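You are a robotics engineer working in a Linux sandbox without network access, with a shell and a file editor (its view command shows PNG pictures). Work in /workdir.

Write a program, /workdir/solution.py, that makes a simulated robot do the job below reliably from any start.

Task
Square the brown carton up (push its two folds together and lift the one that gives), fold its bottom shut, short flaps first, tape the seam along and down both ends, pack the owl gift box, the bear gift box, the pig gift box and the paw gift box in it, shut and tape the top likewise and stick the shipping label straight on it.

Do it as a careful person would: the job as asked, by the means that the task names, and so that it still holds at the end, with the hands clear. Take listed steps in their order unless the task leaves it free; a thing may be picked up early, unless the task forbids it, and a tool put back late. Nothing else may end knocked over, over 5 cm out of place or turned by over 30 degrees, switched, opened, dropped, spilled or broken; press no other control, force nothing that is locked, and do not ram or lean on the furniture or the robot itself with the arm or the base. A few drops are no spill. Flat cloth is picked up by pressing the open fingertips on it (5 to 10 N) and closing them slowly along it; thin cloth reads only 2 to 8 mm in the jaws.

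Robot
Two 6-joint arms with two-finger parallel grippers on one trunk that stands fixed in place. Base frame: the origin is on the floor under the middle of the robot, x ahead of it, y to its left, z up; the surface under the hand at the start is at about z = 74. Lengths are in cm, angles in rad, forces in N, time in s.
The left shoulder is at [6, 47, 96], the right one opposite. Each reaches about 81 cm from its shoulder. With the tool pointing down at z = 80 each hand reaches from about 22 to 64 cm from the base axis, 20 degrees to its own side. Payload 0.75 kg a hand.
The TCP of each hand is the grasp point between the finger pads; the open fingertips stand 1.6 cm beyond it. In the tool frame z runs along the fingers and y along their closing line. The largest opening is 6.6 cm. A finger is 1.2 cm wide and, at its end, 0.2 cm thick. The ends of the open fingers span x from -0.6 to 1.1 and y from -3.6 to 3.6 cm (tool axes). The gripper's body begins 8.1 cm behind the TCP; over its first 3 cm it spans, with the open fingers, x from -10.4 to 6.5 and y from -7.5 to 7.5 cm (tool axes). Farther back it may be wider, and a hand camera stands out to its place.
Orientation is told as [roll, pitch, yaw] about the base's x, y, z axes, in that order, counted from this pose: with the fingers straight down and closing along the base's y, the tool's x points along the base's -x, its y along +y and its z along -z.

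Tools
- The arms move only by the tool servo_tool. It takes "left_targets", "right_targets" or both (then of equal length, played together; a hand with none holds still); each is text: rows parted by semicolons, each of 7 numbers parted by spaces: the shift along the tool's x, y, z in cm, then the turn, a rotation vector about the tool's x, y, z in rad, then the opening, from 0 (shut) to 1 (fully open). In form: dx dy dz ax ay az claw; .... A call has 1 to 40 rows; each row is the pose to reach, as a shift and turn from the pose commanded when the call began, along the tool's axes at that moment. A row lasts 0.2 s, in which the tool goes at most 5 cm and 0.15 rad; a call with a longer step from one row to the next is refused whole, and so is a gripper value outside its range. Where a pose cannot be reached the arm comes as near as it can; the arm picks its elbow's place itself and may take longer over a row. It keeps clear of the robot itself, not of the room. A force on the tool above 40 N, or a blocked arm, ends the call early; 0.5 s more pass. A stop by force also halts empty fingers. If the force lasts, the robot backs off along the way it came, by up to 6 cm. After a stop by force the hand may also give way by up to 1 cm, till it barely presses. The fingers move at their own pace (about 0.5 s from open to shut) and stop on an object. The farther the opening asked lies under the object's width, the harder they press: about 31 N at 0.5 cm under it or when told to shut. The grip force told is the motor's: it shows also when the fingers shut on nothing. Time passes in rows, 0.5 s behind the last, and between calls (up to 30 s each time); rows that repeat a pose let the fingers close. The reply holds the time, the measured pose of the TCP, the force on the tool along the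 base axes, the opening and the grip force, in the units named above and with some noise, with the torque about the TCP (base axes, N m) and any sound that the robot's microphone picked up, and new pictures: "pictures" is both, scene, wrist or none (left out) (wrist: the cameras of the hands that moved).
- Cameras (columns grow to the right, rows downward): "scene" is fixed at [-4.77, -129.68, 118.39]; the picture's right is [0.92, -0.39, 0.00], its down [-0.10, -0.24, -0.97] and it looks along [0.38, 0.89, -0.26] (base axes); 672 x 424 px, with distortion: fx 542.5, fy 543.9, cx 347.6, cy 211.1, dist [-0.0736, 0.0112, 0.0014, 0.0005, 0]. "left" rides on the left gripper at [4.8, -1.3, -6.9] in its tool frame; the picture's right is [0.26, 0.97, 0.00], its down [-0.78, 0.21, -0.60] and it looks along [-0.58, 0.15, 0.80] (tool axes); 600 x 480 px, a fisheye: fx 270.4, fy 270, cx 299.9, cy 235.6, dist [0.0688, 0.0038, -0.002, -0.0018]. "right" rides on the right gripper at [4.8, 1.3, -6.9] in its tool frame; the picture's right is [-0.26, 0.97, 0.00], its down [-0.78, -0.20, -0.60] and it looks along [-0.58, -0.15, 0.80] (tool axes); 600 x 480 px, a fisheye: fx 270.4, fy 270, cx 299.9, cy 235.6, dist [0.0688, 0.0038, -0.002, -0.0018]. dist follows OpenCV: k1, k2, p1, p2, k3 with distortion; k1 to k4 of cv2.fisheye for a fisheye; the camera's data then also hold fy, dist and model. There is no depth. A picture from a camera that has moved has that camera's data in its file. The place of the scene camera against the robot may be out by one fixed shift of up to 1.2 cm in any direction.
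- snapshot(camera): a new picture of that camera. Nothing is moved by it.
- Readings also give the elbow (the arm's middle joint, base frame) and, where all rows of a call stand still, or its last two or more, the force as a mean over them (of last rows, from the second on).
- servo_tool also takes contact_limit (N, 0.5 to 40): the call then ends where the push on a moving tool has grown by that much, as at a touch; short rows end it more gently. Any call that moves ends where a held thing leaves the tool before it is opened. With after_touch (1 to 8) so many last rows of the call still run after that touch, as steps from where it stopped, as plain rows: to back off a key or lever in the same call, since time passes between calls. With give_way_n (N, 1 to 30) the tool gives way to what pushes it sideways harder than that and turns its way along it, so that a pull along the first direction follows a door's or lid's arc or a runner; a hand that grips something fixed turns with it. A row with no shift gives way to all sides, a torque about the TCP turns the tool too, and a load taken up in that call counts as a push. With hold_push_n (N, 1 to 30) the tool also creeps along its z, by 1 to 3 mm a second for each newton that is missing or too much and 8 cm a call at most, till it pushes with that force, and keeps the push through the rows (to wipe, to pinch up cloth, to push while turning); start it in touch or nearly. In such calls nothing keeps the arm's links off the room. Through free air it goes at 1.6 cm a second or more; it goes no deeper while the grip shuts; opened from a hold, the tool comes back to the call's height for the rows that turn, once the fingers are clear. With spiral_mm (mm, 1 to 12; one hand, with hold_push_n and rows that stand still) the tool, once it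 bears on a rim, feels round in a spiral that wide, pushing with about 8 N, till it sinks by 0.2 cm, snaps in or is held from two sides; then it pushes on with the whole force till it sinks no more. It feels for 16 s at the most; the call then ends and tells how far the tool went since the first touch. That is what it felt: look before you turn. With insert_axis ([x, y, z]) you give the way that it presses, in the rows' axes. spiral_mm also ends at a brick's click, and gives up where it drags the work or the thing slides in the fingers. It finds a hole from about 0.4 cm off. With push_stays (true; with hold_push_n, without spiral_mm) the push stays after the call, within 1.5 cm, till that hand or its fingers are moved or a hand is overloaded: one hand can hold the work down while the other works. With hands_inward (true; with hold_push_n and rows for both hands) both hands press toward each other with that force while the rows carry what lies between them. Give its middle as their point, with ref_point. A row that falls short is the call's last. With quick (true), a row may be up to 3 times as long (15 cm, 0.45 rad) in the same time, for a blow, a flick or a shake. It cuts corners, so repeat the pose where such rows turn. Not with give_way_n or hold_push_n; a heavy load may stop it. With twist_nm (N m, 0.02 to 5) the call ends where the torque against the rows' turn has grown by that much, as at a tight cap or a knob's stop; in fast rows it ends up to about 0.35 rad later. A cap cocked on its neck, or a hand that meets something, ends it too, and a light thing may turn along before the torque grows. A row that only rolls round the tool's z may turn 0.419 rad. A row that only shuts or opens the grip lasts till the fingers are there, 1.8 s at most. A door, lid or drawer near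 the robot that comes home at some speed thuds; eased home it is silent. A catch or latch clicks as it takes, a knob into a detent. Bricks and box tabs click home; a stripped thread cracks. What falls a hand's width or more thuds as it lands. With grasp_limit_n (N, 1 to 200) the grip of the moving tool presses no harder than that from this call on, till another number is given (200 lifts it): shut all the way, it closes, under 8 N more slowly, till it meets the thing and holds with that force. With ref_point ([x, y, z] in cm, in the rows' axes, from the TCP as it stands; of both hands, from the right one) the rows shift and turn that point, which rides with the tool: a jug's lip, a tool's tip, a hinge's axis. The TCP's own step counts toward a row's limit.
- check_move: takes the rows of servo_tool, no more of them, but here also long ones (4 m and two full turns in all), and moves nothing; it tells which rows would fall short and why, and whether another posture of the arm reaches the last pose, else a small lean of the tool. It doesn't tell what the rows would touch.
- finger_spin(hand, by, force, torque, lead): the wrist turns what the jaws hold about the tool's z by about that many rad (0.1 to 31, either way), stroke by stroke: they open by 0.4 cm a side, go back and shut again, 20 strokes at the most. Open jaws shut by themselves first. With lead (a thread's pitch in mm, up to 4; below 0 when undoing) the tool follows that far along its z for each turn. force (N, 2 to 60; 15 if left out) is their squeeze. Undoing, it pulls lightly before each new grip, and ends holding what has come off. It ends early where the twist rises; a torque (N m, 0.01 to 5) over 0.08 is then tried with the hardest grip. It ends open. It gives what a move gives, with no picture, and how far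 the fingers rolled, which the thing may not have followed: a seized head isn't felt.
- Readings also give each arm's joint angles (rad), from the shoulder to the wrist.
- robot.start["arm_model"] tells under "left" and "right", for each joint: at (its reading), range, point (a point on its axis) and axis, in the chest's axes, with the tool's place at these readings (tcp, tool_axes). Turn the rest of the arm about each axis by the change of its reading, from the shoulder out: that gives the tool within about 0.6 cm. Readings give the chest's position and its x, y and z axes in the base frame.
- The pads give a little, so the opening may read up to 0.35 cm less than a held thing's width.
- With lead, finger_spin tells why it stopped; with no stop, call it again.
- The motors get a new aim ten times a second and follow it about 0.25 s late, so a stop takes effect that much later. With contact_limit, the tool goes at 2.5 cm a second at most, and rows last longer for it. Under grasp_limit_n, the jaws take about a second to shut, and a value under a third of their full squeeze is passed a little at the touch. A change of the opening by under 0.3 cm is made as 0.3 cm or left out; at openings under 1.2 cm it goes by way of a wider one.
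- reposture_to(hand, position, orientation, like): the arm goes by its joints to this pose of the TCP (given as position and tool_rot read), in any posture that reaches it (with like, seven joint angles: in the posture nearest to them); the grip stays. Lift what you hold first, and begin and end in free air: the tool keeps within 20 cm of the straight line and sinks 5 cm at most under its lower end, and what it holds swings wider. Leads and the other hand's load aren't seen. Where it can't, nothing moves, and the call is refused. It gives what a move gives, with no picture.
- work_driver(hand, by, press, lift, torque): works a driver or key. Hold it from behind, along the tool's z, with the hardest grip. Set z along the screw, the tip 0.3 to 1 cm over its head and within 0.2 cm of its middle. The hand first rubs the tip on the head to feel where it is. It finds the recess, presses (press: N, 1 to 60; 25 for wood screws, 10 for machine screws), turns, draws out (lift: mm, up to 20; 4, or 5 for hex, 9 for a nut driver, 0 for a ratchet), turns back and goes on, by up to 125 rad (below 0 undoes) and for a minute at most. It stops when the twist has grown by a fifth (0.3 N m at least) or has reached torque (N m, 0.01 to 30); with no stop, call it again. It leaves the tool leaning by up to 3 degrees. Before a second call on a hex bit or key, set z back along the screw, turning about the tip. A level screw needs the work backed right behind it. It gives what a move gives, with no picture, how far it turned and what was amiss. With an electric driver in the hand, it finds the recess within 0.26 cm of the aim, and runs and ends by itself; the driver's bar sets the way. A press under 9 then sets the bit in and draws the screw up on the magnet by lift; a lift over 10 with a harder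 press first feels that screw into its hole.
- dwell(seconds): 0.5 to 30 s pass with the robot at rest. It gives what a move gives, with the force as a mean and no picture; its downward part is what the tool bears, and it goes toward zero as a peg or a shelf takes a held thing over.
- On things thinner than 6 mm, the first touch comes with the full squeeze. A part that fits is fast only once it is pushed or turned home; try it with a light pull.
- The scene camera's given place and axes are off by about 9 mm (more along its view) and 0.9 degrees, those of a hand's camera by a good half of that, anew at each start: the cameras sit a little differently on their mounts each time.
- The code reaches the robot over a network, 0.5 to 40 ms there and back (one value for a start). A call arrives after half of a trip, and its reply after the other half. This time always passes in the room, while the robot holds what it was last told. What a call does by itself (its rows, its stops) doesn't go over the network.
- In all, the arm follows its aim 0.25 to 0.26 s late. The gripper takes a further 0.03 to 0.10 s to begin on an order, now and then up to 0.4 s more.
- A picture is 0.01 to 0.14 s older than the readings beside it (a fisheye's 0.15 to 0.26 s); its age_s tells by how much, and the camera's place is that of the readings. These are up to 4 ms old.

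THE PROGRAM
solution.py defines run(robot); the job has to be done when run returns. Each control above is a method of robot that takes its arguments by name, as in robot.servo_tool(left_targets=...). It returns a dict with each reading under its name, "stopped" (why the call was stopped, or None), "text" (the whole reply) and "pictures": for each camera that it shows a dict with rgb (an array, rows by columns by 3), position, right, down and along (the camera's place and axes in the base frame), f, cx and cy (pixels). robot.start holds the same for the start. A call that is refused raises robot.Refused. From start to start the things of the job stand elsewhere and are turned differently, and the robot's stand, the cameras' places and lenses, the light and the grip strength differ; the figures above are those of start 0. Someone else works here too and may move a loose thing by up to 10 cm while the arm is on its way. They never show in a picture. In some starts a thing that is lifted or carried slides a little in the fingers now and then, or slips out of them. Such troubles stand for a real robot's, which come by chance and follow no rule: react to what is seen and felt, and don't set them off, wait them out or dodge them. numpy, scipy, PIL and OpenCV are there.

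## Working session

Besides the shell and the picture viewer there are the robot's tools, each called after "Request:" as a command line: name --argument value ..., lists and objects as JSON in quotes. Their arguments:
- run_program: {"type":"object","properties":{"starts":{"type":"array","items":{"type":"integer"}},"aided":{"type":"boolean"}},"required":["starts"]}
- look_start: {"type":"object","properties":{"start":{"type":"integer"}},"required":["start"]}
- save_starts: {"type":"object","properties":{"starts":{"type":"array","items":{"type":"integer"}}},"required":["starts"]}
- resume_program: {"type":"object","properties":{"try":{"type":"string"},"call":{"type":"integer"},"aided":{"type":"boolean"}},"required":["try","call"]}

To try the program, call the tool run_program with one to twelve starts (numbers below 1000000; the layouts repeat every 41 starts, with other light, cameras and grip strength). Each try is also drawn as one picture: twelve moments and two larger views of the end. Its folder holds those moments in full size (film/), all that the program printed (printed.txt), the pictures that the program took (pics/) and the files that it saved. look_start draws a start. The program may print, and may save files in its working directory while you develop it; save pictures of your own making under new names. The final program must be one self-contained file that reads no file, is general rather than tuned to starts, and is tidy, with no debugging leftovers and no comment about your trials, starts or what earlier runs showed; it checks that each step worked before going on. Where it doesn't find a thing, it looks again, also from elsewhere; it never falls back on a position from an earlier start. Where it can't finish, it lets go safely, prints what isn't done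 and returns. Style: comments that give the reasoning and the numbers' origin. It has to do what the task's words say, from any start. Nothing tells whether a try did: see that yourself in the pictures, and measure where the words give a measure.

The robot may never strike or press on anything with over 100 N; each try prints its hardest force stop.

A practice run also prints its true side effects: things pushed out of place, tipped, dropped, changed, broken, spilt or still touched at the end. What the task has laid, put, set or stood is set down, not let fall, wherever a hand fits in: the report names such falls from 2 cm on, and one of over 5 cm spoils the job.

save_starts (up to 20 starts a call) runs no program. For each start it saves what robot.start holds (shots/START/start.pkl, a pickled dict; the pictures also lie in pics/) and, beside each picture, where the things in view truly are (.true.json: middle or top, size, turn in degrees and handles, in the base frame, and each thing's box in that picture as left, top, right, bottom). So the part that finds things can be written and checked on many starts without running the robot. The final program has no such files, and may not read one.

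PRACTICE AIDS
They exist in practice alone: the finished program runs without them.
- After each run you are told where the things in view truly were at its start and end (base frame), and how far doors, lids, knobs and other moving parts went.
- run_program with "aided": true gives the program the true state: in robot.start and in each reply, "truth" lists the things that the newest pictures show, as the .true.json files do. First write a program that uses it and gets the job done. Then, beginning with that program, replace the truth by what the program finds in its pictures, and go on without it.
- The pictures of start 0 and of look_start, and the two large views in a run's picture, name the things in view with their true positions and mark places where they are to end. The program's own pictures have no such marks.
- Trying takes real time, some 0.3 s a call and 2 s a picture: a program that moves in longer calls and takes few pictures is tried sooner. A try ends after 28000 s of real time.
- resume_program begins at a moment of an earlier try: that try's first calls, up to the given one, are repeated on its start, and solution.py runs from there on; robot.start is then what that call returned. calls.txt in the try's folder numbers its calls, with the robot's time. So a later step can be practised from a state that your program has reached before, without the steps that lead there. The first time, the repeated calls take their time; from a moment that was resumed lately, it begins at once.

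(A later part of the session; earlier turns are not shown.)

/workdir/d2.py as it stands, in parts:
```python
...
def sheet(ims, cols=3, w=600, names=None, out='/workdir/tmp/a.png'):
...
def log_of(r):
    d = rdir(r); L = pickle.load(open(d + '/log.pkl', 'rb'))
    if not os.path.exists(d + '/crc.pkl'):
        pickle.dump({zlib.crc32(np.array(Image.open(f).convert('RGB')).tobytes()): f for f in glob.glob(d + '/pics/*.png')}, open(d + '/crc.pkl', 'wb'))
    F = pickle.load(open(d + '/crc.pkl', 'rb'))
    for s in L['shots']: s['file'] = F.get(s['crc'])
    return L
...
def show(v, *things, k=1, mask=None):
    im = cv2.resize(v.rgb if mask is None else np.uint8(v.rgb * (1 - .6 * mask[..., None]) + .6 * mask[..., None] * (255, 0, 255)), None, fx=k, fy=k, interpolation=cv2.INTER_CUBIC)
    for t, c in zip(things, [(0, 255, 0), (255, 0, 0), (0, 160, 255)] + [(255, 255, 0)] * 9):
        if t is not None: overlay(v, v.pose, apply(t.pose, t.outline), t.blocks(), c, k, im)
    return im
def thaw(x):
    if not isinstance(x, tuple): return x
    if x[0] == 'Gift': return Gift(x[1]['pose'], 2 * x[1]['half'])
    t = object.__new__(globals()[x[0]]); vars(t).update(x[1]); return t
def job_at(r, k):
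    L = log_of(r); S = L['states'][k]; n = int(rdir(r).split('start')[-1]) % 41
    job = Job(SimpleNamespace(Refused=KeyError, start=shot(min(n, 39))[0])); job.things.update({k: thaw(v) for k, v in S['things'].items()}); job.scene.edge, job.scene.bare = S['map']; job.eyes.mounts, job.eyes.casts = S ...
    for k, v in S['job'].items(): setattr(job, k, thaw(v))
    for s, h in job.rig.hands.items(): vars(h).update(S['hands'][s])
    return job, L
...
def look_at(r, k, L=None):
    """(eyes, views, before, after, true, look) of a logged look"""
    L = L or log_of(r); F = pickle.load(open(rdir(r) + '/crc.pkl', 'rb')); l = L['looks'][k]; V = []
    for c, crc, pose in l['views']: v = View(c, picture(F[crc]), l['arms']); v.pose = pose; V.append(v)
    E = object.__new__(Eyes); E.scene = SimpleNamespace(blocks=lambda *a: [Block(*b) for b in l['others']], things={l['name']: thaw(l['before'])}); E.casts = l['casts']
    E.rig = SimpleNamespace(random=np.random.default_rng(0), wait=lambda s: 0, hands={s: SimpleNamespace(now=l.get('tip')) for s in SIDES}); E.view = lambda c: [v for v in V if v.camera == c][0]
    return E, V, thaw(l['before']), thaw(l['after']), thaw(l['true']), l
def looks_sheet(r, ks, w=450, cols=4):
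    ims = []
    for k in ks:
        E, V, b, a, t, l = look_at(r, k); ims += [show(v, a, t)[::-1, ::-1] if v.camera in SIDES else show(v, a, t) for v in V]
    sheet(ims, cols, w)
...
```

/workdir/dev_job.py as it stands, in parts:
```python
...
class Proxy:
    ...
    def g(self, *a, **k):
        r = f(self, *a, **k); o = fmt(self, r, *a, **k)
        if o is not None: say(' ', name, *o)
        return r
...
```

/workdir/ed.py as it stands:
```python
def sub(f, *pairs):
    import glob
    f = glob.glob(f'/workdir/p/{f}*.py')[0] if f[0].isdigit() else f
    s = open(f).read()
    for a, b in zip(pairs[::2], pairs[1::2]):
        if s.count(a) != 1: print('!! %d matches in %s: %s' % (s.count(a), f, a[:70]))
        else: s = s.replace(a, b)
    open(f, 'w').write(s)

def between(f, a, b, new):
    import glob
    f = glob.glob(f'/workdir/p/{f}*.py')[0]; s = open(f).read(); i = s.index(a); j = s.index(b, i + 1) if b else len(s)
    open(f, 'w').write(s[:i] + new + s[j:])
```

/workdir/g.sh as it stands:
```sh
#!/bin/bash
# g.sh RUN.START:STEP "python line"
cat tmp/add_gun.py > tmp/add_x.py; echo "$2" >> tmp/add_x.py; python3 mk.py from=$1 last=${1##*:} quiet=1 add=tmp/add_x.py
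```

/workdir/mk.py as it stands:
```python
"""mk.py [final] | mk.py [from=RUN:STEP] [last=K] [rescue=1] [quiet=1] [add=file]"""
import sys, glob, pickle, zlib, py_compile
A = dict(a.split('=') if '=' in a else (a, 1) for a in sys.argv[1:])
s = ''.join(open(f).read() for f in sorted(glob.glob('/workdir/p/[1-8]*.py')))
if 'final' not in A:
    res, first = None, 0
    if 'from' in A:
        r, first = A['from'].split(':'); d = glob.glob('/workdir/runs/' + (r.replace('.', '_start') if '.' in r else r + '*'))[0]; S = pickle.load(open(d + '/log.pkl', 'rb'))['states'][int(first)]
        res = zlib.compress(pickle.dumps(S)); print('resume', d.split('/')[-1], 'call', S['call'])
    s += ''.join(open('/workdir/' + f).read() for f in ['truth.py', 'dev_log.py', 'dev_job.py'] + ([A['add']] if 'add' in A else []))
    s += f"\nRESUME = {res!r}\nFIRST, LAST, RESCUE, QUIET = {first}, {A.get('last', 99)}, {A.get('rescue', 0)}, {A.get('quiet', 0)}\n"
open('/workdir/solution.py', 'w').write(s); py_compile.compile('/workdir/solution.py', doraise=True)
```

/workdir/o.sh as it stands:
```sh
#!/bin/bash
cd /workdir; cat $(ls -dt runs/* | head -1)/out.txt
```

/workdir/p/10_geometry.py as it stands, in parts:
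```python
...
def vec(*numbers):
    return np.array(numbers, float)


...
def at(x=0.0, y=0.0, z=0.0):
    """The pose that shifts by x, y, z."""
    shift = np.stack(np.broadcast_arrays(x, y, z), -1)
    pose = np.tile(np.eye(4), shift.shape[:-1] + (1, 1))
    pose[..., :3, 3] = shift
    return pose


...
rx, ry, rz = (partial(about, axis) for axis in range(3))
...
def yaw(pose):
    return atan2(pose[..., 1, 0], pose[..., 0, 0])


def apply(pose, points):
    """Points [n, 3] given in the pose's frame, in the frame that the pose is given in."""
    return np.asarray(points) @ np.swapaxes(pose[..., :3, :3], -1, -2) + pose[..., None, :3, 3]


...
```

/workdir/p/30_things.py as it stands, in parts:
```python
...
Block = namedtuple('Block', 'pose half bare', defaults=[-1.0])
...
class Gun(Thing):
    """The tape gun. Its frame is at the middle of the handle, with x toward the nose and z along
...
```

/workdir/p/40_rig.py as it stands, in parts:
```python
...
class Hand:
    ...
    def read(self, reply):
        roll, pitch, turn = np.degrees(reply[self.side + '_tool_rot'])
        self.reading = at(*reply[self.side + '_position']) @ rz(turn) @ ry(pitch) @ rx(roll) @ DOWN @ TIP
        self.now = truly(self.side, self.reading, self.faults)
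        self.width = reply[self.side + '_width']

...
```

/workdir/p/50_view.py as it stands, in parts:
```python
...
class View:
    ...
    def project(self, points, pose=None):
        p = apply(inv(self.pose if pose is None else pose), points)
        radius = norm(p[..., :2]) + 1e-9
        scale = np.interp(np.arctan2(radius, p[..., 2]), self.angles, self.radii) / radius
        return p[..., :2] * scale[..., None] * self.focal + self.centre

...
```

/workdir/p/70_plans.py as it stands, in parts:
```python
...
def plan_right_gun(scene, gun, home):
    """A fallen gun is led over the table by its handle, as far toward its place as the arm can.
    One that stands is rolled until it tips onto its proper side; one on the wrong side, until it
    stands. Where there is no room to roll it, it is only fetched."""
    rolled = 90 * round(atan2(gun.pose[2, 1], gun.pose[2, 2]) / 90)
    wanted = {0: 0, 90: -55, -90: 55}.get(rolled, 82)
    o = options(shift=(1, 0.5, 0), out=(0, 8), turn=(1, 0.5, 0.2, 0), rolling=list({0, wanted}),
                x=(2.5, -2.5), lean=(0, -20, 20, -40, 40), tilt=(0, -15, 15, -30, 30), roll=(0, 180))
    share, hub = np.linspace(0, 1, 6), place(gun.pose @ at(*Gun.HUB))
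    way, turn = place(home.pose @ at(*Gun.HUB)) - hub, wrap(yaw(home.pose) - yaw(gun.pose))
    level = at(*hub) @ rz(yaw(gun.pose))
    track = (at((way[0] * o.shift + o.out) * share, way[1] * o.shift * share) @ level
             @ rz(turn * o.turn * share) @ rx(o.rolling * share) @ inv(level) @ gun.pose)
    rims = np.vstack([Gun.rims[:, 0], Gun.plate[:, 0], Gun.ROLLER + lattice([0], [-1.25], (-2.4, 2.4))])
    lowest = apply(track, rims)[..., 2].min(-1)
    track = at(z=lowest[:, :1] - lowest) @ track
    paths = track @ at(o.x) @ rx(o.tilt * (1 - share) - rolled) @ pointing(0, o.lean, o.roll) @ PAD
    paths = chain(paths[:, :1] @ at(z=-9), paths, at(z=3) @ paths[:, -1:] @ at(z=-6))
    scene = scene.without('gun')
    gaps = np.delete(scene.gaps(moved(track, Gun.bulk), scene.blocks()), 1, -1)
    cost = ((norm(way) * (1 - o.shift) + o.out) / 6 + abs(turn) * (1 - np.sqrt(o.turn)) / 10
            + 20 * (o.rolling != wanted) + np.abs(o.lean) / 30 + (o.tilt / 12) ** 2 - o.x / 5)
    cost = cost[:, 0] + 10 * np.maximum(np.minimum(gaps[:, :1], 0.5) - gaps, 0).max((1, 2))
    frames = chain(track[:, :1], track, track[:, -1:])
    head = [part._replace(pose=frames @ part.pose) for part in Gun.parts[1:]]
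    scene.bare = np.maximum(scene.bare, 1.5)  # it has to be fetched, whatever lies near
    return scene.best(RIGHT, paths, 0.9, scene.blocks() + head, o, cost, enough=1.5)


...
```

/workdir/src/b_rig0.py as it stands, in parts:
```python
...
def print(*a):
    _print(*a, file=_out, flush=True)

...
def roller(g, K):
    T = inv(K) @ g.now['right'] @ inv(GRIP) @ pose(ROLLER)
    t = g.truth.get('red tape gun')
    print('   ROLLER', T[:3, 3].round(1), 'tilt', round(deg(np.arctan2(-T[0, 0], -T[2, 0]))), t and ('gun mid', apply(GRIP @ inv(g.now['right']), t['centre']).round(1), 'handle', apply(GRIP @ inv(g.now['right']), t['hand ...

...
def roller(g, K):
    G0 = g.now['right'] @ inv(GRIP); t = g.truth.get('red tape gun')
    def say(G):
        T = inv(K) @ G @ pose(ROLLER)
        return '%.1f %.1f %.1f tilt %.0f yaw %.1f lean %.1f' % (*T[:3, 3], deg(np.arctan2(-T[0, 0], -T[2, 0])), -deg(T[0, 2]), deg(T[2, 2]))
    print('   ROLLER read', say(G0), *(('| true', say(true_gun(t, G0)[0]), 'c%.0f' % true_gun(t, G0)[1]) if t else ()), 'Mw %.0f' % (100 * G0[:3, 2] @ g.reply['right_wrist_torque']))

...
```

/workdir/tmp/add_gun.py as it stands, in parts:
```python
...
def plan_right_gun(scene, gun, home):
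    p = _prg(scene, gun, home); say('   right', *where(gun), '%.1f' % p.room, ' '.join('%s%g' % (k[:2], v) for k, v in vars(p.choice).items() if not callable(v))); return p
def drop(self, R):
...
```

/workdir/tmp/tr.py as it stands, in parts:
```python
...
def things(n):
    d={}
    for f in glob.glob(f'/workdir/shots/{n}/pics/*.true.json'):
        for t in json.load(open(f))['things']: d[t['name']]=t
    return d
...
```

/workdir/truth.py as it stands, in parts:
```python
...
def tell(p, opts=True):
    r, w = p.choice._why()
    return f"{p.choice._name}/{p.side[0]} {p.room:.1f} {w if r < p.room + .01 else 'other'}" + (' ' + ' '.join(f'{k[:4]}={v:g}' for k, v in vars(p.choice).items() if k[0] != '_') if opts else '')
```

Request:
resume_program --try "096_start58" --call 396 --aided true

```text
start 58: the program ran to its end; ended at 817 s after 4 calls; force stops 0; side effects: none; picture: runs/098_start58/film.png
truly, at the start (base frame, cm): owl gift box middle [34.2, 18.6, 76.1], turned -57.0 degrees; brown carton inside top [47.2, -17.2, 82.3], turned -130.0 degrees; bear gift box middle [38.6, 2.5, 75.6], turned 79.0 degrees; pig gift box middle [28.9, -9.7, 75.7], turned -159.0 degrees; paw gift box middle [28.8, -1.4, 75.4], turned -179.0 degrees; shipping label middle [48.6, 7.0, 81.5], turned -109.0 degrees; brown carton back bottom flap middle [33.4, -26.4, 75.1], turned to 0.0 degrees (shut 90.0, open 0.0); brown carton right bottom flap middle [31.7, -29.0, 74.5], turned to -0.0 degrees (shut 90.0, open 0.0); brown carton front bottom flap middle [43.7, -14.2, 74.2], turned to 0.0 degrees (shut 90.0, open 0.0); label feeder middle [51.1, 6.2, 77.7], turned -109.0 degrees; brown carton left bottom flap middle [45.9, -12.1, 74.8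], turned to 0.0 degrees (shut 90.0, open 0.0); brown carton back wall middle [40.4, -32.3, 75.1], turned to 178.0 degrees (shut 90.0, open 0.0); brown carton left wall middle [52.6, -17.8, 74.8], turned to 2.0 degrees (shut 90.0, open 0.0); brown carton back top flap middle [47.4, -38.2, 75.1], turned to 0.0 degrees (shut 90.0, open 0.0); brown carton front top flap middle [57.6, -26.0, 74.2], turned to 0.0 degrees (shut 90.0, open 0.0); brown carton left top flap middle [59.3, -23.4, 74.8], turned to 0.0 degrees (shut 90.0, open 0.0)
truly, at the end (base frame, cm): brown carton middle [40.5, -7.8, 87.1], turned 136.0 degrees; owl gift box middle [58.2, 24.7, 76.1], turned -19.0 degrees; brown carton inside top [34.9, -13.7, 91.6], turned 136.0 degrees; bear gift box middle [30.3, 28.4, 75.6], turned 41.0 degrees; pig gift box middle [48.4, 22.6, 75.7], turned -169.0 degrees; paw gift box middle [40.0, 32.5, 75.4], turned -170.0 degrees; shipping label middle [48.6, 7.0, 81.5], turned -109.0 degrees; red tape gun middle [45.4, -63.6, 76.7], turned 83.0 degrees; little owl middle [31.5, 51.0, 75.9], turned -90.0 degrees; picket fence middle [39.5, 52.5, 75.9], turned -90.0 degrees; long left wing middle [41.8, -103.3, 74.5], turned -90.0 degrees; picket fence middle [47.0, 51.0, 75.9], turned -90.0 degrees; medium left wing middle [40.3, -110.4, 74.5], turned -90.0 degrees
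truly, parts that move: brown carton back bottom flap turns from 90 (shut) to 0 (open) degrees: 0 at the start, 0 to 53.4 on the way, 53.4 at the end; brown carton right bottom flap turns from 90 (shut) to 0 (open) degrees: -0 at the start, -0 to 92.2 on the way, 92.2 at the end; brown carton front bottom flap turns from 90 (shut) to 0 (open) degrees: 0 at the start, 0 to 53.4 on the way, 53.4 at the end; brown carton left bottom flap turns from 90 (shut) to 0 (open) degrees: 0 at the start, 0 to 92.2 on the way, 92.2 at the end; brown carton back wall turns from 90 (shut) to 0 (open) degrees: 178 at the start, 92.1 to 178 on the way, 92.1 at the end; brown carton left wall turns from 90 (shut) to 0 (open) degrees: 2 at the start, 2 to 87.9 on the way, 87.9 at the end; brown carton back top flap turns from 90 (shut) to 0 (open) degrees: 0 at the start, 0 to 1 on the way, 1 at the end; brown carton front top flap turns from 90 (shut) to 0 (open) degrees: 0 at the start, 0 to 0 on the way, 0 at the end
```

```bash
cd /workdir && ./o.sh | grep -v "BAD gun\|grip gun" | cut -c1-200
```

```text
  813 == 7 tape the bottom
  817 TypeError('must be real number, not str') < attempt:2566 go:2842 go:2783 tape:2835 attempt:2844 attempt:2566 go:2842 take_gun:2355 right_gun:2344 approach:2071 <lambda>:2344 plan_right_gun:2821 
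  817 real 6 s, 2 calls, 2 pictures
```

```bash
cd /workdir && sed -i "s/if not callable(v)/if k[0] != '_'/" tmp/add_gun.py; ./g.sh 096.58:7 "FALLEN=(42.6,-72.6,83,1)"; cat dry.py | head -60
```

```text
resume 096_start58 call 294
"""dry.py START: the job on an ideal robot with ideal eyes"""
exec(open('/workdir/d2.py').read())
import traceback
def one(n):
    S, sc = start_scene(n); sc.things['gun'] = Gun(at(42, -52, 76.9) @ rz(8)) if n in (21, 24, 33) else sc.things['gun']; out = []
    class Fake:
        Refused = KeyError; start = S; t = 0
        T = {s: Hand(s, S).now @ inv(TIP) for s in SIDES}; c = dict.fromkeys(SIDES, 1.)
        def reply(s, stopped=None):
            r = dict(stopped=stopped)
            for a in SIDES: r.update({a + '_position': place(s.T[a]), a + '_tool_rot': Rotation.from_matrix((s.T[a] @ DOWN)[:3, :3]).as_euler('xyz'), a + '_width': s.c[a] * 6.6})
            f = sys._getframe()
            while f:
                w = {'take_gift': 5.1, 'pinch': .25, 'take_gun': 2, 'take_label': .04}.get(f.f_code.co_name); f = f.f_back
                if w: s.w = w
            for a in SIDES: r[a + '_width'] = r[a + '_width'] or getattr(s, 'w', 0)
            return r
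        def dwell(s, seconds): s.t += seconds; return s.reply()
        def servo_tool(s, **kw):
            for a in SIDES:
                if a + '_targets' not in kw: continue
                rows = np.array([r.split() for r in kw[a + '_targets'].split(';')], float); T0 = s.T[a]
                for r in rows:
                    T = T0 @ from_steps(np.r_[r[:3], np.degrees(r[3:6])]); assert near(T, s.T[a], 5, 8.59), apart(T, s.T[a])
                    dq = np.abs(posture(a, T @ TIP)[0] - posture(a, s.T[a] @ TIP)[0])
                    if dq.max() > 22: out.append(f'jump {a} q{dq.argmax() + 1} {dq.max():.0f}')
                    s.T[a], s.c[a] = T, r[6]
                    if 'contact_limit' in kw and (T @ TIP)[2, 3] < TABLE: return s.reply('as much as was asked')
            s.t += .2 * len(rows) + .5; return s.reply()
    robot = Fake(); job = Job(robot)
    def survey(): job.things.update(sc.things); job.scene.edge, job.scene.bare = sc.edge, sc.bare
    job.eyes.survey = survey; job.eyes.glance = lambda *a, **k: True; job.eyes.grip_on = lambda side, *c, **k: job.rig.hands[side].load.grip; job.eyes.sees_paint = lambda *a: False; job.eyes.sees_tape = job.eyes.still_view = lambda *a: True
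    exec(open('/workdir/dry_more.py').read(), globals(), locals())
    ap = job.reach
    def approach(*a, **k):
        ps = ap(*a, **k); out.extend(tell(p, 0) for p in ps if p.room < LIM and 'finger-0x16x18' not in tell(p, 0)); return ps
    job.reach = approach; t = time.time()
    for k, (title, step) in enumerate(job.steps()):
        pickle.dump(dict(things={k: freeze(v) for k, v in job.things.items()}, map=(job.scene.edge, job.scene.bare), job={a: freeze(getattr(job, a)) for a in ('folding', 'taping', 'packing', 'packer', 'needed')}), open(f'/workdir/tmp/dry{n}_{k}.pkl', 'wb'))
        if k > UPTO: break
        try: step()
        except Trouble as e: out.append(f'TROUBLE {k} {e} < ' + ' '.join(f.name for f in traceback.extract_tb(e.__traceback__)[1:-1])); break
        except Exception: out.append(traceback.format_exc()[-500:]); break
    return f'{n}{job.packer[0]}{"F" * (job.folding is not job.taping)} cpu{time.time() - t:.0f}: ' + ', '.join(dict.fromkeys(out))
UPTO = int(sys.argv[3]) if len(sys.argv) > 3 else 99
LIM = float(sys.argv[2]) if len(sys.argv) > 2 else 0
from multiprocessing import Pool
for o in Pool(2).imap(one, eval(sys.argv[1])): print(o, flush=True)
```

Request:
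resume_program --try "096_start58" --call 396 --aided true

```text
start 58: the program ran to its end; ended at 1327 s after 354 calls; force stops 0; side effects: none; picture: runs/099_start58/film.png
truly, at the start (base frame, cm): owl gift box middle [34.2, 18.6, 76.1], turned -57.0 degrees; brown carton inside top [47.2, -17.2, 82.3], turned -130.0 degrees; bear gift box middle [38.6, 2.5, 75.6], turned 79.0 degrees; pig gift box middle [28.9, -9.7, 75.7], turned -159.0 degrees; paw gift box middle [28.8, -1.4, 75.4], turned -179.0 degrees; shipping label middle [48.6, 7.0, 81.5], turned -109.0 degrees; brown carton back bottom flap middle [33.4, -26.4, 75.1], turned to 0.0 degrees (shut 90.0, open 0.0); brown carton right bottom flap middle [31.7, -29.0, 74.5], turned to -0.0 degrees (shut 90.0, open 0.0); brown carton front bottom flap middle [43.7, -14.2, 74.2], turned to 0.0 degrees (shut 90.0, open 0.0); label feeder middle [51.1, 6.2, 77.7], turned -109.0 degrees; brown carton left bottom flap middle [45.9, -12.1, 74.8], turned to 0.0 degrees (shut 90.0, open 0.0); brown carton back wall middle [40.4, -32.3, 75.1], turned to 178.0 degrees (shut 90.0, open 0.0); brown carton left wall middle [52.6, -17.8, 74.8], turned to 2.0 degrees (shut 90.0, open 0.0); brown carton back top flap middle [47.4, -38.2, 75.1], turned to 0.0 degrees (shut 90.0, open 0.0); brown carton front top flap middle [57.6, -26.0, 74.2], turned to 0.0 degrees (shut 90.0, open 0.0); brown carton left top flap middle [59.3, -23.4, 74.8], turned to 0.0 degrees (shut 90.0, open 0.0)
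truly, at the end (base frame, cm): brown carton middle [40.5, -7.8, 87.1], turned 136.0 degrees; owl gift box middle [58.2, 24.7, 76.1], turned -19.0 degrees; brown carton inside top [34.9, -13.7, 91.6], turned 136.0 degrees; bear gift box middle [30.3, 28.4, 75.6], turned 41.0 degrees; pig gift box middle [48.4, 22.6, 75.7], turned -169.0 degrees; paw gift box middle [40.0, 32.5, 75.4], turned -170.0 degrees; shipping label middle [48.6, 7.0, 81.5], turned -109.0 degrees; brown carton back bottom flap middle [31.1, -16.8, 94.6], turned to 53.4 degrees (shut 90.0, open 0.0); brown carton left bottom flap middle [39.9, -18.3, 91.7], turned to 92.2 degrees (shut 90.0, open 0.0); brown carton back wall middle [28.8, -19.2, 87.1], turned to 92.1 degrees (shut 90.0, open 0.0); brown carton left wall middle [42.7, -21.3, 87.1], turned to 87.9 degrees (shut 90.0, open 0.0); brown carton front bottom flap middle [38.3, -10.1, 94.6], turned to 53.4 degrees (shut 90.0, open 0.0); brown carton right bottom flap middle [29.4, -8.7, 91.7], turned to 92.2 degrees (shut 90.0, open 0.0); little owl middle [31.5, 51.0, 75.9], turned -90.0 degrees; brown carton back top flap middle [28.8, -19.1, 78.0], turned to 1.0 degrees (shut 90.0, open 0.0); brown carton left top flap middle [42.7, -21.3, 78.4], turned to 0.0 degrees (shut 90.0, open 0.0)
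truly, parts that move: brown carton back bottom flap turns from 90 (shut) to 0 (open) degrees: 0 at the start, 0 to 53.4 on the way, 53.4 at the end; brown carton right bottom flap turns from 90 (shut) to 0 (open) degrees: -0 at the start, -0 to 92.2 on the way, 92.2 at the end; brown carton front bottom flap turns from 90 (shut) to 0 (open) degrees: 0 at the start, 0 to 53.4 on the way, 53.4 at the end; brown carton left bottom flap turns from 90 (shut) to 0 (open) degrees: 0 at the start, 0 to 92.2 on the way, 92.2 at the end; brown carton back wall turns from 90 (shut) to 0 (open) degrees: 178 at the start, 92.1 to 178 on the way, 92.1 at the end; brown carton left wall turns from 90 (shut) to 0 (open) degrees: 2 at the start, 2 to 87.9 on the way, 87.9 at the end; brown carton back top flap turns from 90 (shut) to 0 (open) degrees: 0 at the start, 0 to 1 on the way, 1 at the end; brown carton front top flap turns from 90 (shut) to 0 (open) degrees: 0 at the start, 0 to 0 on the way, 0 at the end
Could not back: the gun is not found
Could not back: the gun is not found
Could not back: the gun is not found
Could not back: the gun is not found
Done.
```

```bash
cd /workdir && ./o.sh | grep -v "BAD gun\|grip gun" | cut -c1-200
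```

```text
  813 == 7 tape the bottom
  817    right [ 42. -73.  76.  83.] [ 0.1  0.  -1. ] 0.4 sh1 ou0 tu1 ro82 x2.5 le20 ti0 ro0
  824    right_gun/r 0.4 rail-foreign@6 shif=1 out=0 turn=1 roll=82 x=2.5 lean=20 tilt=0 roll=0
  843    right [ 27. -66.  78.  21.] [ 0.4 -0.9 -0. ] 0.4 sh1 ou0 tu1 ro55 x2.5 le0 ti0 ro180
  852    right_gun/r 0.4 finger-foreign@6 shif=1 out=0 turn=1 roll=55 x=2.5 lean=0 tilt=0 roll=180
  882 TAKEN
  890 DROP 0.41 [ 49. -57.  89.  61.] [-0.1 -0.7  0.7]
  918 TAKEN
  931 DROP 0.70 [ 59. -45.  95. 124.] [-0.6 -0.7  0.4]
  951    right [ 71. -52.  78. 145.] [ 0.4 -0.9 -0. ] 0.6 sh1 ou0 tu1 ro55 x-2.5 le-40 ti-15 ro180
  991 TAKEN
  996 DROP 0.26 [ 45. -59.  86.  46.] [ 0.1 -0.4  0.9]
 1024 TAKEN
 1030 DROP 0.29 [ 55. -58.  84.  90.] [-0.1 -0.4  0.9]
 1058 TAKEN
 1064 DROP 0.24 [ 60. -55.  89. 103.] [-0.2 -0.3  0.9]
 1081    right [ 70. -54.  77. 127.] [ 0. -0.  1.] 1.3 sh0.5 ou0 tu0.5 ro0 x2.5 le-20 ti0 ro180
 1113 TAKEN
 1126 DROP 0.71 [ 58. -44.  96. 126.] [-0.6 -0.7  0.4]
 1155 LET GO Trouble('the gun is not found') < let_go:2557
 1175 TROUBLE the gun is not found < return_gun:2380 take_gun:2355 right_gun:2341
 1195 TROUBLE the gun is not found < return_gun:2380 take_gun:2355 right_gun:2341
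 1216 TROUBLE the gun is not found < return_gun:2380 take_gun:2355 right_gun:2341
 1237 TROUBLE the gun is not found < return_gun:2380 take_gun:2355 right_gun:2341
 1250    right [ 66. -40.  77. 133.] [ 0.4 -0.9  0. ] 1.6 sh1 ou8 tu1 ro55 x2.5 le-20 ti-15 ro180
 1256    right [ 67. -48.  77. 115.] [ 0.4 -0.9  0. ] 1.0 sh1 ou8 tu1 ro55 x2.5 le0 ti-15 ro0
 1327 real 446 s, 224 calls, 130 pictures
```

```bash
cd /workdir && export OMP_NUM_THREADS=1 OPENBLAS_NUM_THREADS=1; ./o.sh | awk '$1>1126 && $1<1180 || $1>1237' | cut -c1-120; python3 -c "
exec(open('d2.py').read())
L=log_of((99,58)); ks=[k for k,l in enumerate(L['looks']) if 1126<l['t']<1156]; print(ks)
looks_sheet((99,58),ks[:4],400,4)"
```

```text
 1140 #37 BAD gun rs 0.08 err [ -3.7  -8.6 -13.9  -5.9]
 1146 #38 BAD gun rs 0.10 err [ -3.7  -8.6 -13.9  -5.9]
 1151 #39 BAD gun rs 0.10 err [ -3.7  -8.6 -13.9  -5.9]
 1155 #40 BAD gun rs 0.10 err [ -3.7  -8.6 -13.9  -5.9]
 1155 LET GO Trouble('the gun is not found') < let_go:2557
 1160 #41 BAD gun rs 0.07 err [ -3.7  -8.6 -13.9  -5.9]
 1165 #42 BAD gun rs 0.10 err [ -3.7  -8.6 -13.9  -5.9]
 1170 #43 BAD gun rs 0.09 err [ -3.7  -8.6 -13.9  -5.9]
 1175 #44 BAD gun rs 0.10 err [ -3.7  -8.6 -13.9  -5.9]
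 1175 TROUBLE the gun is not found < return_gun:2380 take_gun:2355 right_gun:2341
 1245 #57 BAD gun rs 0.15 err [ -3.7  -8.6 -13.9  -5.9]
 1250 #58 BAD gun rs 0.70 err [  3.9  -4.7 -13.7   2.5]
 1250    right [ 66. -40.  77. 133.] [ 0.4 -0.9  0. ] 1.6 sh1 ou8 tu1 ro55 x2.5 le-20 ti-15 ro180
 1256 #59 BAD gun rs 0.98 err [-0.9 -0.3  0.3 -1.1]
 1256    right [ 67. -48.  77. 115.] [ 0.4 -0.9  0. ] 1.0 sh1 ou8 tu1 ro55 x2.5 le0 ti-15 ro0
 1265 #60 BAD gun rs 1.10 err [-0.9  0.2  0.5 -0.3]
 1313 #64 grip gun 0.79 [-0.4 -0.   0.2  0.3 -5.8  0.6] roller err [-0.5 -0.4  0.9]
 1327 real 446 s, 224 calls, 130 pictures
[37, 38, 39, 40]
```

View /workdir/tmp/a.png

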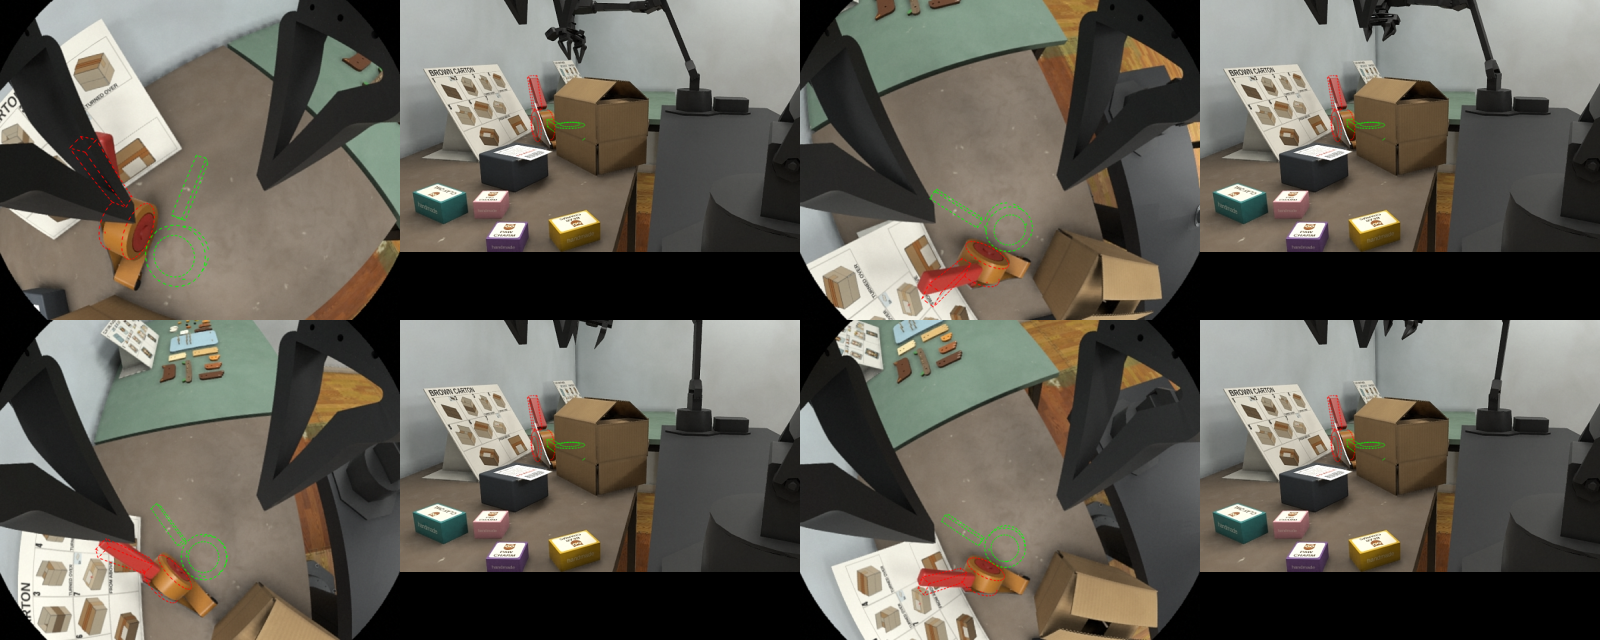

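```bash
cd /workdir && export OMP_NUM_THREADS=1 OPENBLAS_NUM_THREADS=1; python3 -c "
exec(open('d2.py').read())
L=log_of((99,58)); t=thaw(L['looks'][38]['true']); print(t.pose); print(apply(t.pose,[(-6,0,0),Gun.BALANCE,Gun.HUB,Gun.ROLLER,(25,2.6,0),(22.5,2.6,0)]))
ims=[]
for k in (38,43,57,58):
  E,V,b,a,t,l=look_at((99,58),k); v=V[0]; c=v.project(apply(t.pose,[Gun.HUB]))[0].astype(int); im=np.pad(v.rgb,((130,130),(130,130),(0,0)))[c[1]:c[1]+260,c[0]:c[0]+260]; ims.append(im[::-1,::-1])
sheet(ims,4,400)"
```

```text
[[ -0.23  -0.61   0.76  61.81]
 [  0.27   0.71   0.65 -35.  ]
 [ -0.94   0.35  -0.    90.81]
 [  0.     0.     0.     1.  ]]
[[ 63.19 -36.6   96.43]
 [ 58.35 -31.02  81.04]
 [ 57.36 -29.88  79.8 ]
 [ 58.41 -31.1   67.7 ]
 [ 54.44 -26.51  68.33]
 [ 55.02 -27.18  70.67]]
```

View /workdir/tmp/a.png

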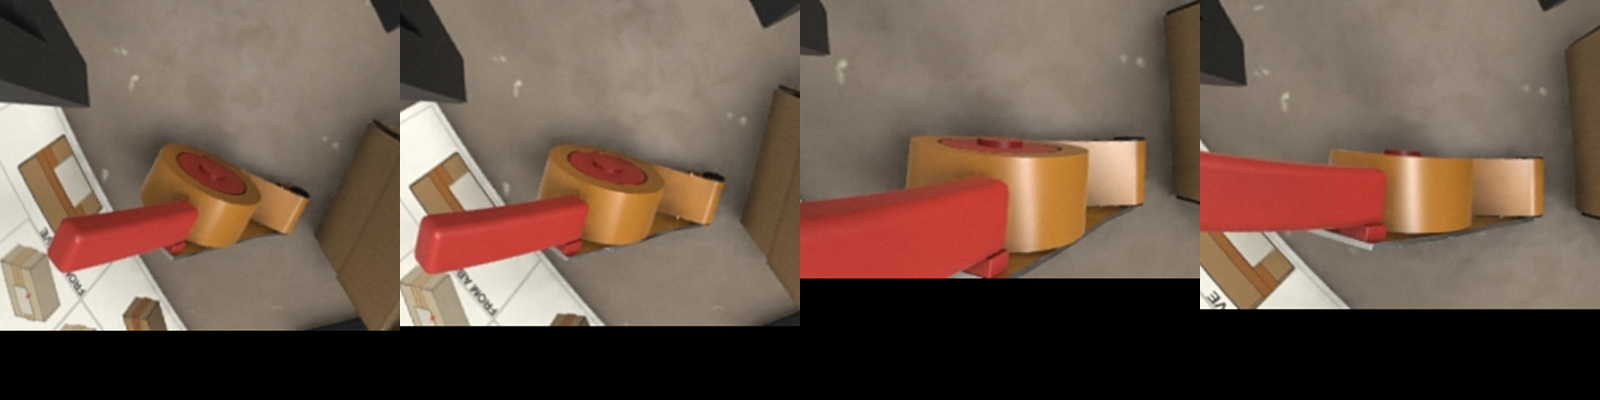

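```bash
cd /workdir && cat > tmp/e.py <<'EOF'
from ed import *
between('30', "    # On either side, or standing on", "    parts = [Block(at(0.28)", """    # On either side, or standing on any two of its handle's end, its roll and its roller.
    rests = (at(z=vec(HEIGHT, 2.1, 3.05, 1.7, 16.4)) @ ry(vec(0, -4, -21, -7, 48))
             @ rx(vec(0, 180, -90, 90, -90)))
""")
EOF
PYTHONPATH=. python3 tmp/e.py; ./g.sh 096.59:16 "FALLEN=(54,-76,157,1); NDROP=10"
```

```text
resume 096_start59 call 596
```

Request:
resume_program --try "096_start59" --call 775 --aided true

```text
start 59: the program ran to its end; ended at 2219 s after 439 calls; force stops 0; side effects: none; picture: runs/100_start59/film.png
truly, at the start (base frame, cm): brown carton middle [46.5, -13.0, 74.2], turned -90.0 degrees; owl gift box middle [49.5, 10.6, 76.1], turned 104.0 degrees; brown carton inside top [42.0, -13.0, 82.3], turned -90.0 degrees; bear gift box middle [48.0, 21.0, 75.6], turned -149.0 degrees; pig gift box middle [36.9, 7.4, 75.7], turned -16.0 degrees; paw gift box middle [38.5, 27.8, 75.4], turned -40.0 degrees; shipping label middle [58.5, 11.5, 81.5], turned -90.0 degrees; brown carton left bottom flap middle [37.8, -10.0, 74.8], turned to 0.0 degrees (shut 90.0, open 0.0); brown carton front bottom flap middle [37.4, -13.0, 74.2], turned to 0.0 degrees (shut 90.0, open 0.0); brown carton left wall middle [46.5, -10.0, 74.8], turned to 2.0 degrees (shut 90.0, open 0.0); brown carton back bottom flap middle [37.4, -29.0, 75.1], turned to 0.0 degrees (shut 90.0, open 0.0); brown carton back wall middle [46.5, -29.0, 75.1], turned to 178.0 degrees (shut 90.0, open 0.0); brown carton left top flap middle [55.2, -10.0, 74.8], turned to 0.0 degrees (shut 90.0, open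 0.0); brown carton front top flap middle [55.6, -13.0, 74.2], turned to 0.0 degrees (shut 90.0, open 0.0); brown carton right bottom flap middle [37.7, -32.0, 74.5], turned to -0.0 degrees (shut 90.0, open 0.0); brown carton right wall middle [46.5, -32.0, 74.5], turned to 2.0 degrees (shut 90.0, open 0.0)
truly, at the end (base frame, cm): brown carton middle [33.0, -19.5, 79.2], turned 136.0 degrees; owl gift box middle [40.6, -10.8, 76.4], turned 46.0 degrees; brown carton inside top [38.7, -13.6, 74.8], turned 136.0 degrees; bear gift box middle [40.5, -11.1, 80.1], turned 47.0 degrees; pig gift box middle [35.5, -16.9, 76.1], turned -135.0 degrees; paw gift box middle [35.2, -16.8, 79.2], turned -44.0 degrees; shipping label middle [40.6, -10.6, 84.5], turned -134.0 degrees; brown carton front top flap middle [35.8, -16.6, 84.3], turned to 90.5 degrees (shut 90.0, open 0.0); brown carton left top flap middle [43.6, -18.5, 83.5], turned to 95.8 degrees (shut 90.0, open 0.0); little owl middle [36.5, 51.0, 75.9], turned -90.0 degrees; brown carton left wall middle [46.6, -21.3, 79.2], turned to 88.3 degrees (shut 90.0, open 0.0); brown carton back top flap middle [41.2, -10.4, 84.3], turned to 90.5 degrees (shut 90.0, open 0.0); picket fence middle [44.5, 52.5, 75.9], turned -90.0 degrees; brown carton right top flap middle [33.5, -8.4, 83.5], turned to 96.4 degrees (shut 90.0, open 0.0); red tape gun middle [50.9, -55.1, 82.7], turned 11.0 degrees; brown carton front bottom flap middle [35.8, -16.6, 74.2], turned to 90.0 degrees (shut 90.0, open 0.0)
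truly, parts that move: brown carton left bottom flap turns from 90 (shut) to 0 (open) degrees: 0 at the start, 0 to 151 on the way, 89.7 at the end; brown carton front bottom flap turns from 90 (shut) to 0 (open) degrees: 0 at the start, -46.2 to 90.4 on the way, 90 at the end; brown carton left wall turns from 90 (shut) to 0 (open) degrees: 2 at the start, 2 to 135 on the way, 88.3 at the end; brown carton back bottom flap turns from 90 (shut) to 0 (open) degrees: 0 at the start, -33.4 to 90.4 on the way, 90 at the end; brown carton back wall turns from 90 (shut) to 0 (open) degrees: 178 at the start, 45 to 178 on the way, 91.7 at the end; brown carton left top flap turns from 90 (shut) to 0 (open) degrees: 0 at the start, -46 to 156.9 on the way, 95.8 at the end; brown carton front top flap turns from 90 (shut) to 0 (open) degrees: 0 at the start, -78.9 to 90.6 on the way, 90.5 at the end; brown carton right bottom flap turns from 90 (shut) to 0 (open) degrees: -0 at the start, -0 to 151.6 on the way, 89.7 at the end
Could not take: the gun is not found
Could not take: the gun is not found
Could not take: the gun is not found
Could not take: the gun is not found
Could not take: the gun is not found
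Could not take: the gun is not found
Done.
```

```bash
cd /workdir && ./o.sh | grep -v "BAD gun\|grip gun\|right_gun/" | cut -c1-200
```

```text
 1603 == 16 tape the top
 1608    right [ 54. -76.  76. 157.] [ 0.1  0.  -1. ] 0.4 sh1 ou0 tu1 ro82 x2.5 le0 ti0 ro180
 1635    right [ 50. -57.  91.   2.] [-0.7 -0.7  0. ] 4.4 sh1 ou0 tu1 ro0 x2.5 le40 ti0 ro0
 1658    right [ 47. -56.  91.  10.] [-0.8 -0.6 -0. ] 2.1 sh1 ou0 tu1 ro0 x2.5 le40 ti0 ro180
 1680    right [ 47. -56.  91.  13.] [-0.8 -0.6 -0. ] 2.3 sh1 ou0 tu1 ro0 x2.5 le40 ti0 ro180
 1696    right [ 28. -57.  75.   5.] [ 0.1  1.  -0.1] 0.5 sh1 ou0 tu1 ro-55 x2.5 le0 ti0 ro0
 1719 TROUBLE the gun is not found < take_gun:2356 right_gun:2345 approach:2073 approach:2747 reach:2064
 1729    right [ 47. -56.  90.  11.] [-0.8 -0.7  0. ] 2.3 sh1 ou0 tu1 ro0 x2.5 le40 ti0 ro180
 1753    right [ 47. -56.  91.  12.] [-0.8 -0.6 -0. ] 2.2 sh1 ou0 tu1 ro0 x2.5 le40 ti0 ro180
 1769    right [ 47. -56.  91.  11.] [-0.8 -0.6 -0. ] 4.4 sh1 ou0 tu1 ro0 x2.5 le40 ti0 ro0
 1790    right [ 47. -56.  91.   9.] [-0.8 -0.7 -0. ] 4.4 sh1 ou0 tu1 ro0 x2.5 le40 ti0 ro0
 1805    right [ 47. -56.  91.   9.] [-0.8 -0.6 -0. ] 1.9 sh1 ou0 tu1 ro0 x2.5 le40 ti0 ro180
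 1838 TROUBLE the gun is not found < take_gun:2357
 1843    right [ 28. -60.  75.  10.] [ 0.1  1.  -0. ] -0.0 sh1 ou0 tu1 ro-55 x2.5 le0 ti0 ro0
 1866 TROUBLE the gun is not found < take_gun:2356 right_gun:2345 approach:2073 approach:2747 reach:2064
 1875    right [ 47. -56.  91.  12.] [-0.8 -0.7 -0. ] 4.4 sh1 ou0 tu1 ro0 x2.5 le40 ti0 ro0
 1894    right [ 47. -55.  91.   9.] [-0.8 -0.6 -0. ] 2.0 sh1 ou0 tu1 ro0 x2.5 le40 ti0 ro180
 1918    right [ 47. -56.  91.  13.] [-0.8 -0.7 -0. ] 4.4 sh1 ou0 tu1 ro0 x2.5 le40 ti0 ro0
 1938    right [ 47. -56.  90.  10.] [-0.8 -0.7 -0. ] 4.4 sh1 ou0 tu1 ro0 x2.5 le40 ti0 ro0
 1957    right [ 47. -56.  91.  11.] [-0.8 -0.6  0. ] 4.4 sh1 ou0 tu1 ro0 x2.5 le40 ti0 ro0
 1986 TROUBLE the gun is not found < take_gun:2357
 1991    right [ 46. -56.  91.  10.] [-0.8 -0.7  0. ] 4.4 sh1 ou0 tu1 ro0 x2.5 le40 ti0 ro0
 2009    right [ 47. -56.  91.  11.] [-0.8 -0.6 -0. ] 2.3 sh1 ou0 tu1 ro0 x2.5 le40 ti0 ro180
 2033    right [ 47. -56.  91.  14.] [-0.8 -0.7 -0. ] 4.4 sh1 ou0 tu1 ro0 x2.5 le40 ti0 ro0
 2053    right [ 47. -56.  91.   9.] [-0.8 -0.6 -0. ] 4.4 sh1 ou0 tu1 ro0 x2.5 le40 ti0 ro0
 2072    right [ 47. -55.  90.   9.] [-0.8 -0.6  0. ] 4.4 sh1 ou0 tu1 ro0 x2.5 le40 ti0 ro0
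 2100 TROUBLE the gun is not found < take_gun:2357
 2106    right [ 46. -56.  91.  11.] [-0.8 -0.7  0. ] 4.4 sh1 ou0 tu1 ro0 x2.5 le40 ti0 ro0
 2123    right [ 47. -56.  91.  10.] [-0.8 -0.6 -0. ] 4.4 sh1 ou0 tu1 ro0 x2.5 le40 ti0 ro0
 2141    right [ 47. -56.  90.  10.] [-0.8 -0.7  0. ] 2.2 sh1 ou0 tu1 ro0 x2.5 le40 ti0 ro180
 2164    right [ 47. -56.  91.  13.] [-0.8 -0.6 -0. ] 4.4 sh1 ou0 tu1 ro0 x2.5 le40 ti0 ro0
 2185    right [ 47. -56.  91.  11.] [-0.8 -0.6  0. ] 4.4 sh1 ou0 tu1 ro0 x2.5 le40 ti0 ro0
 2214 TROUBLE the gun is not found < take_gun:2357
 2219 real 1693 s, 283 calls, 156 pictures
```

```bash
cd /workdir && export OMP_NUM_THREADS=1 OPENBLAS_NUM_THREADS=1; ./o.sh | grep "BAD gun" | awk '{printf "%s:%s ", $2,$6}' | cut -c1-500; echo; cat > tmp/q5.py <<'EOF'
exec(open('d2.py').read())
job,_=job_at((96,59),16); home=job.things['gun']; L=log_of((100,59)); g=thaw(L['looks'][3]['after']); print(g.pose, yaw(g.pose))
src=open('p/70_plans.py').read().replace('list({0, wanted})','[wanted]'); exec(src)
p=plan_right_gun(job.scene,g,home); print(p.cost,tell(p))
ims=[]
for k in (2,3,8,9,10,11,12,13):
  E,V,b,a,t,l=look_at((100,59),k); v=V[0]; c=v.project(apply(g.pose,[(8,0,0)]))[0].astype(int); im=np.pad(show(v,g),((150,150),(150,150),(0,0)))[c[1]:c[1]+300,c[0]:c[0]+300]; ims.append(im[::-1,::-1])
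sheet(ims,4,350)
EOF
python3 tmp/q5.py
```

```text
#5:1.13 #7:0.91 #8:0.92 #9:0.13 #10:0.16 #11:0.17 #12:0.14 #13:0.17 #14:0.09 #16:1.17 #18:0.95 #24:1.14 #25:0.22 #26:0.23 #27:0.28 #28:0.30 #29:0.97 #30:0.18 #31:0.16 #32:0.14 #33:0.12 #34:0.16 #35:0.13 #37:0.96 #38:1.18 #39:1.15 #43:0.96 #45:0.89 #46:0.36 #47:0.29 #48:0.29 #49:0.38 #53:1.16 #56:1.16 #58:0.86 #59:0.91 #60:0.36 #61:0.30 #62:0.28 #63:0.37 #66:1.12 #68:0.88 #74:0.37 #75:0.28 #76:0.28 #77:0.34 

[[  0.66  -0.75  -0.01  49.82]
 [  0.01  -0.     1.   -56.52]
 [ -0.75  -0.66   0.01  90.63]
 [  0.     0.     0.     1.  ]] 1.0453942718323197
36.22198862190428 right_gun/r -0.9 q5@7 shif=1 out=0 turn=0 roll=55 x=2.5 lean=40 tilt=0 roll=0
```

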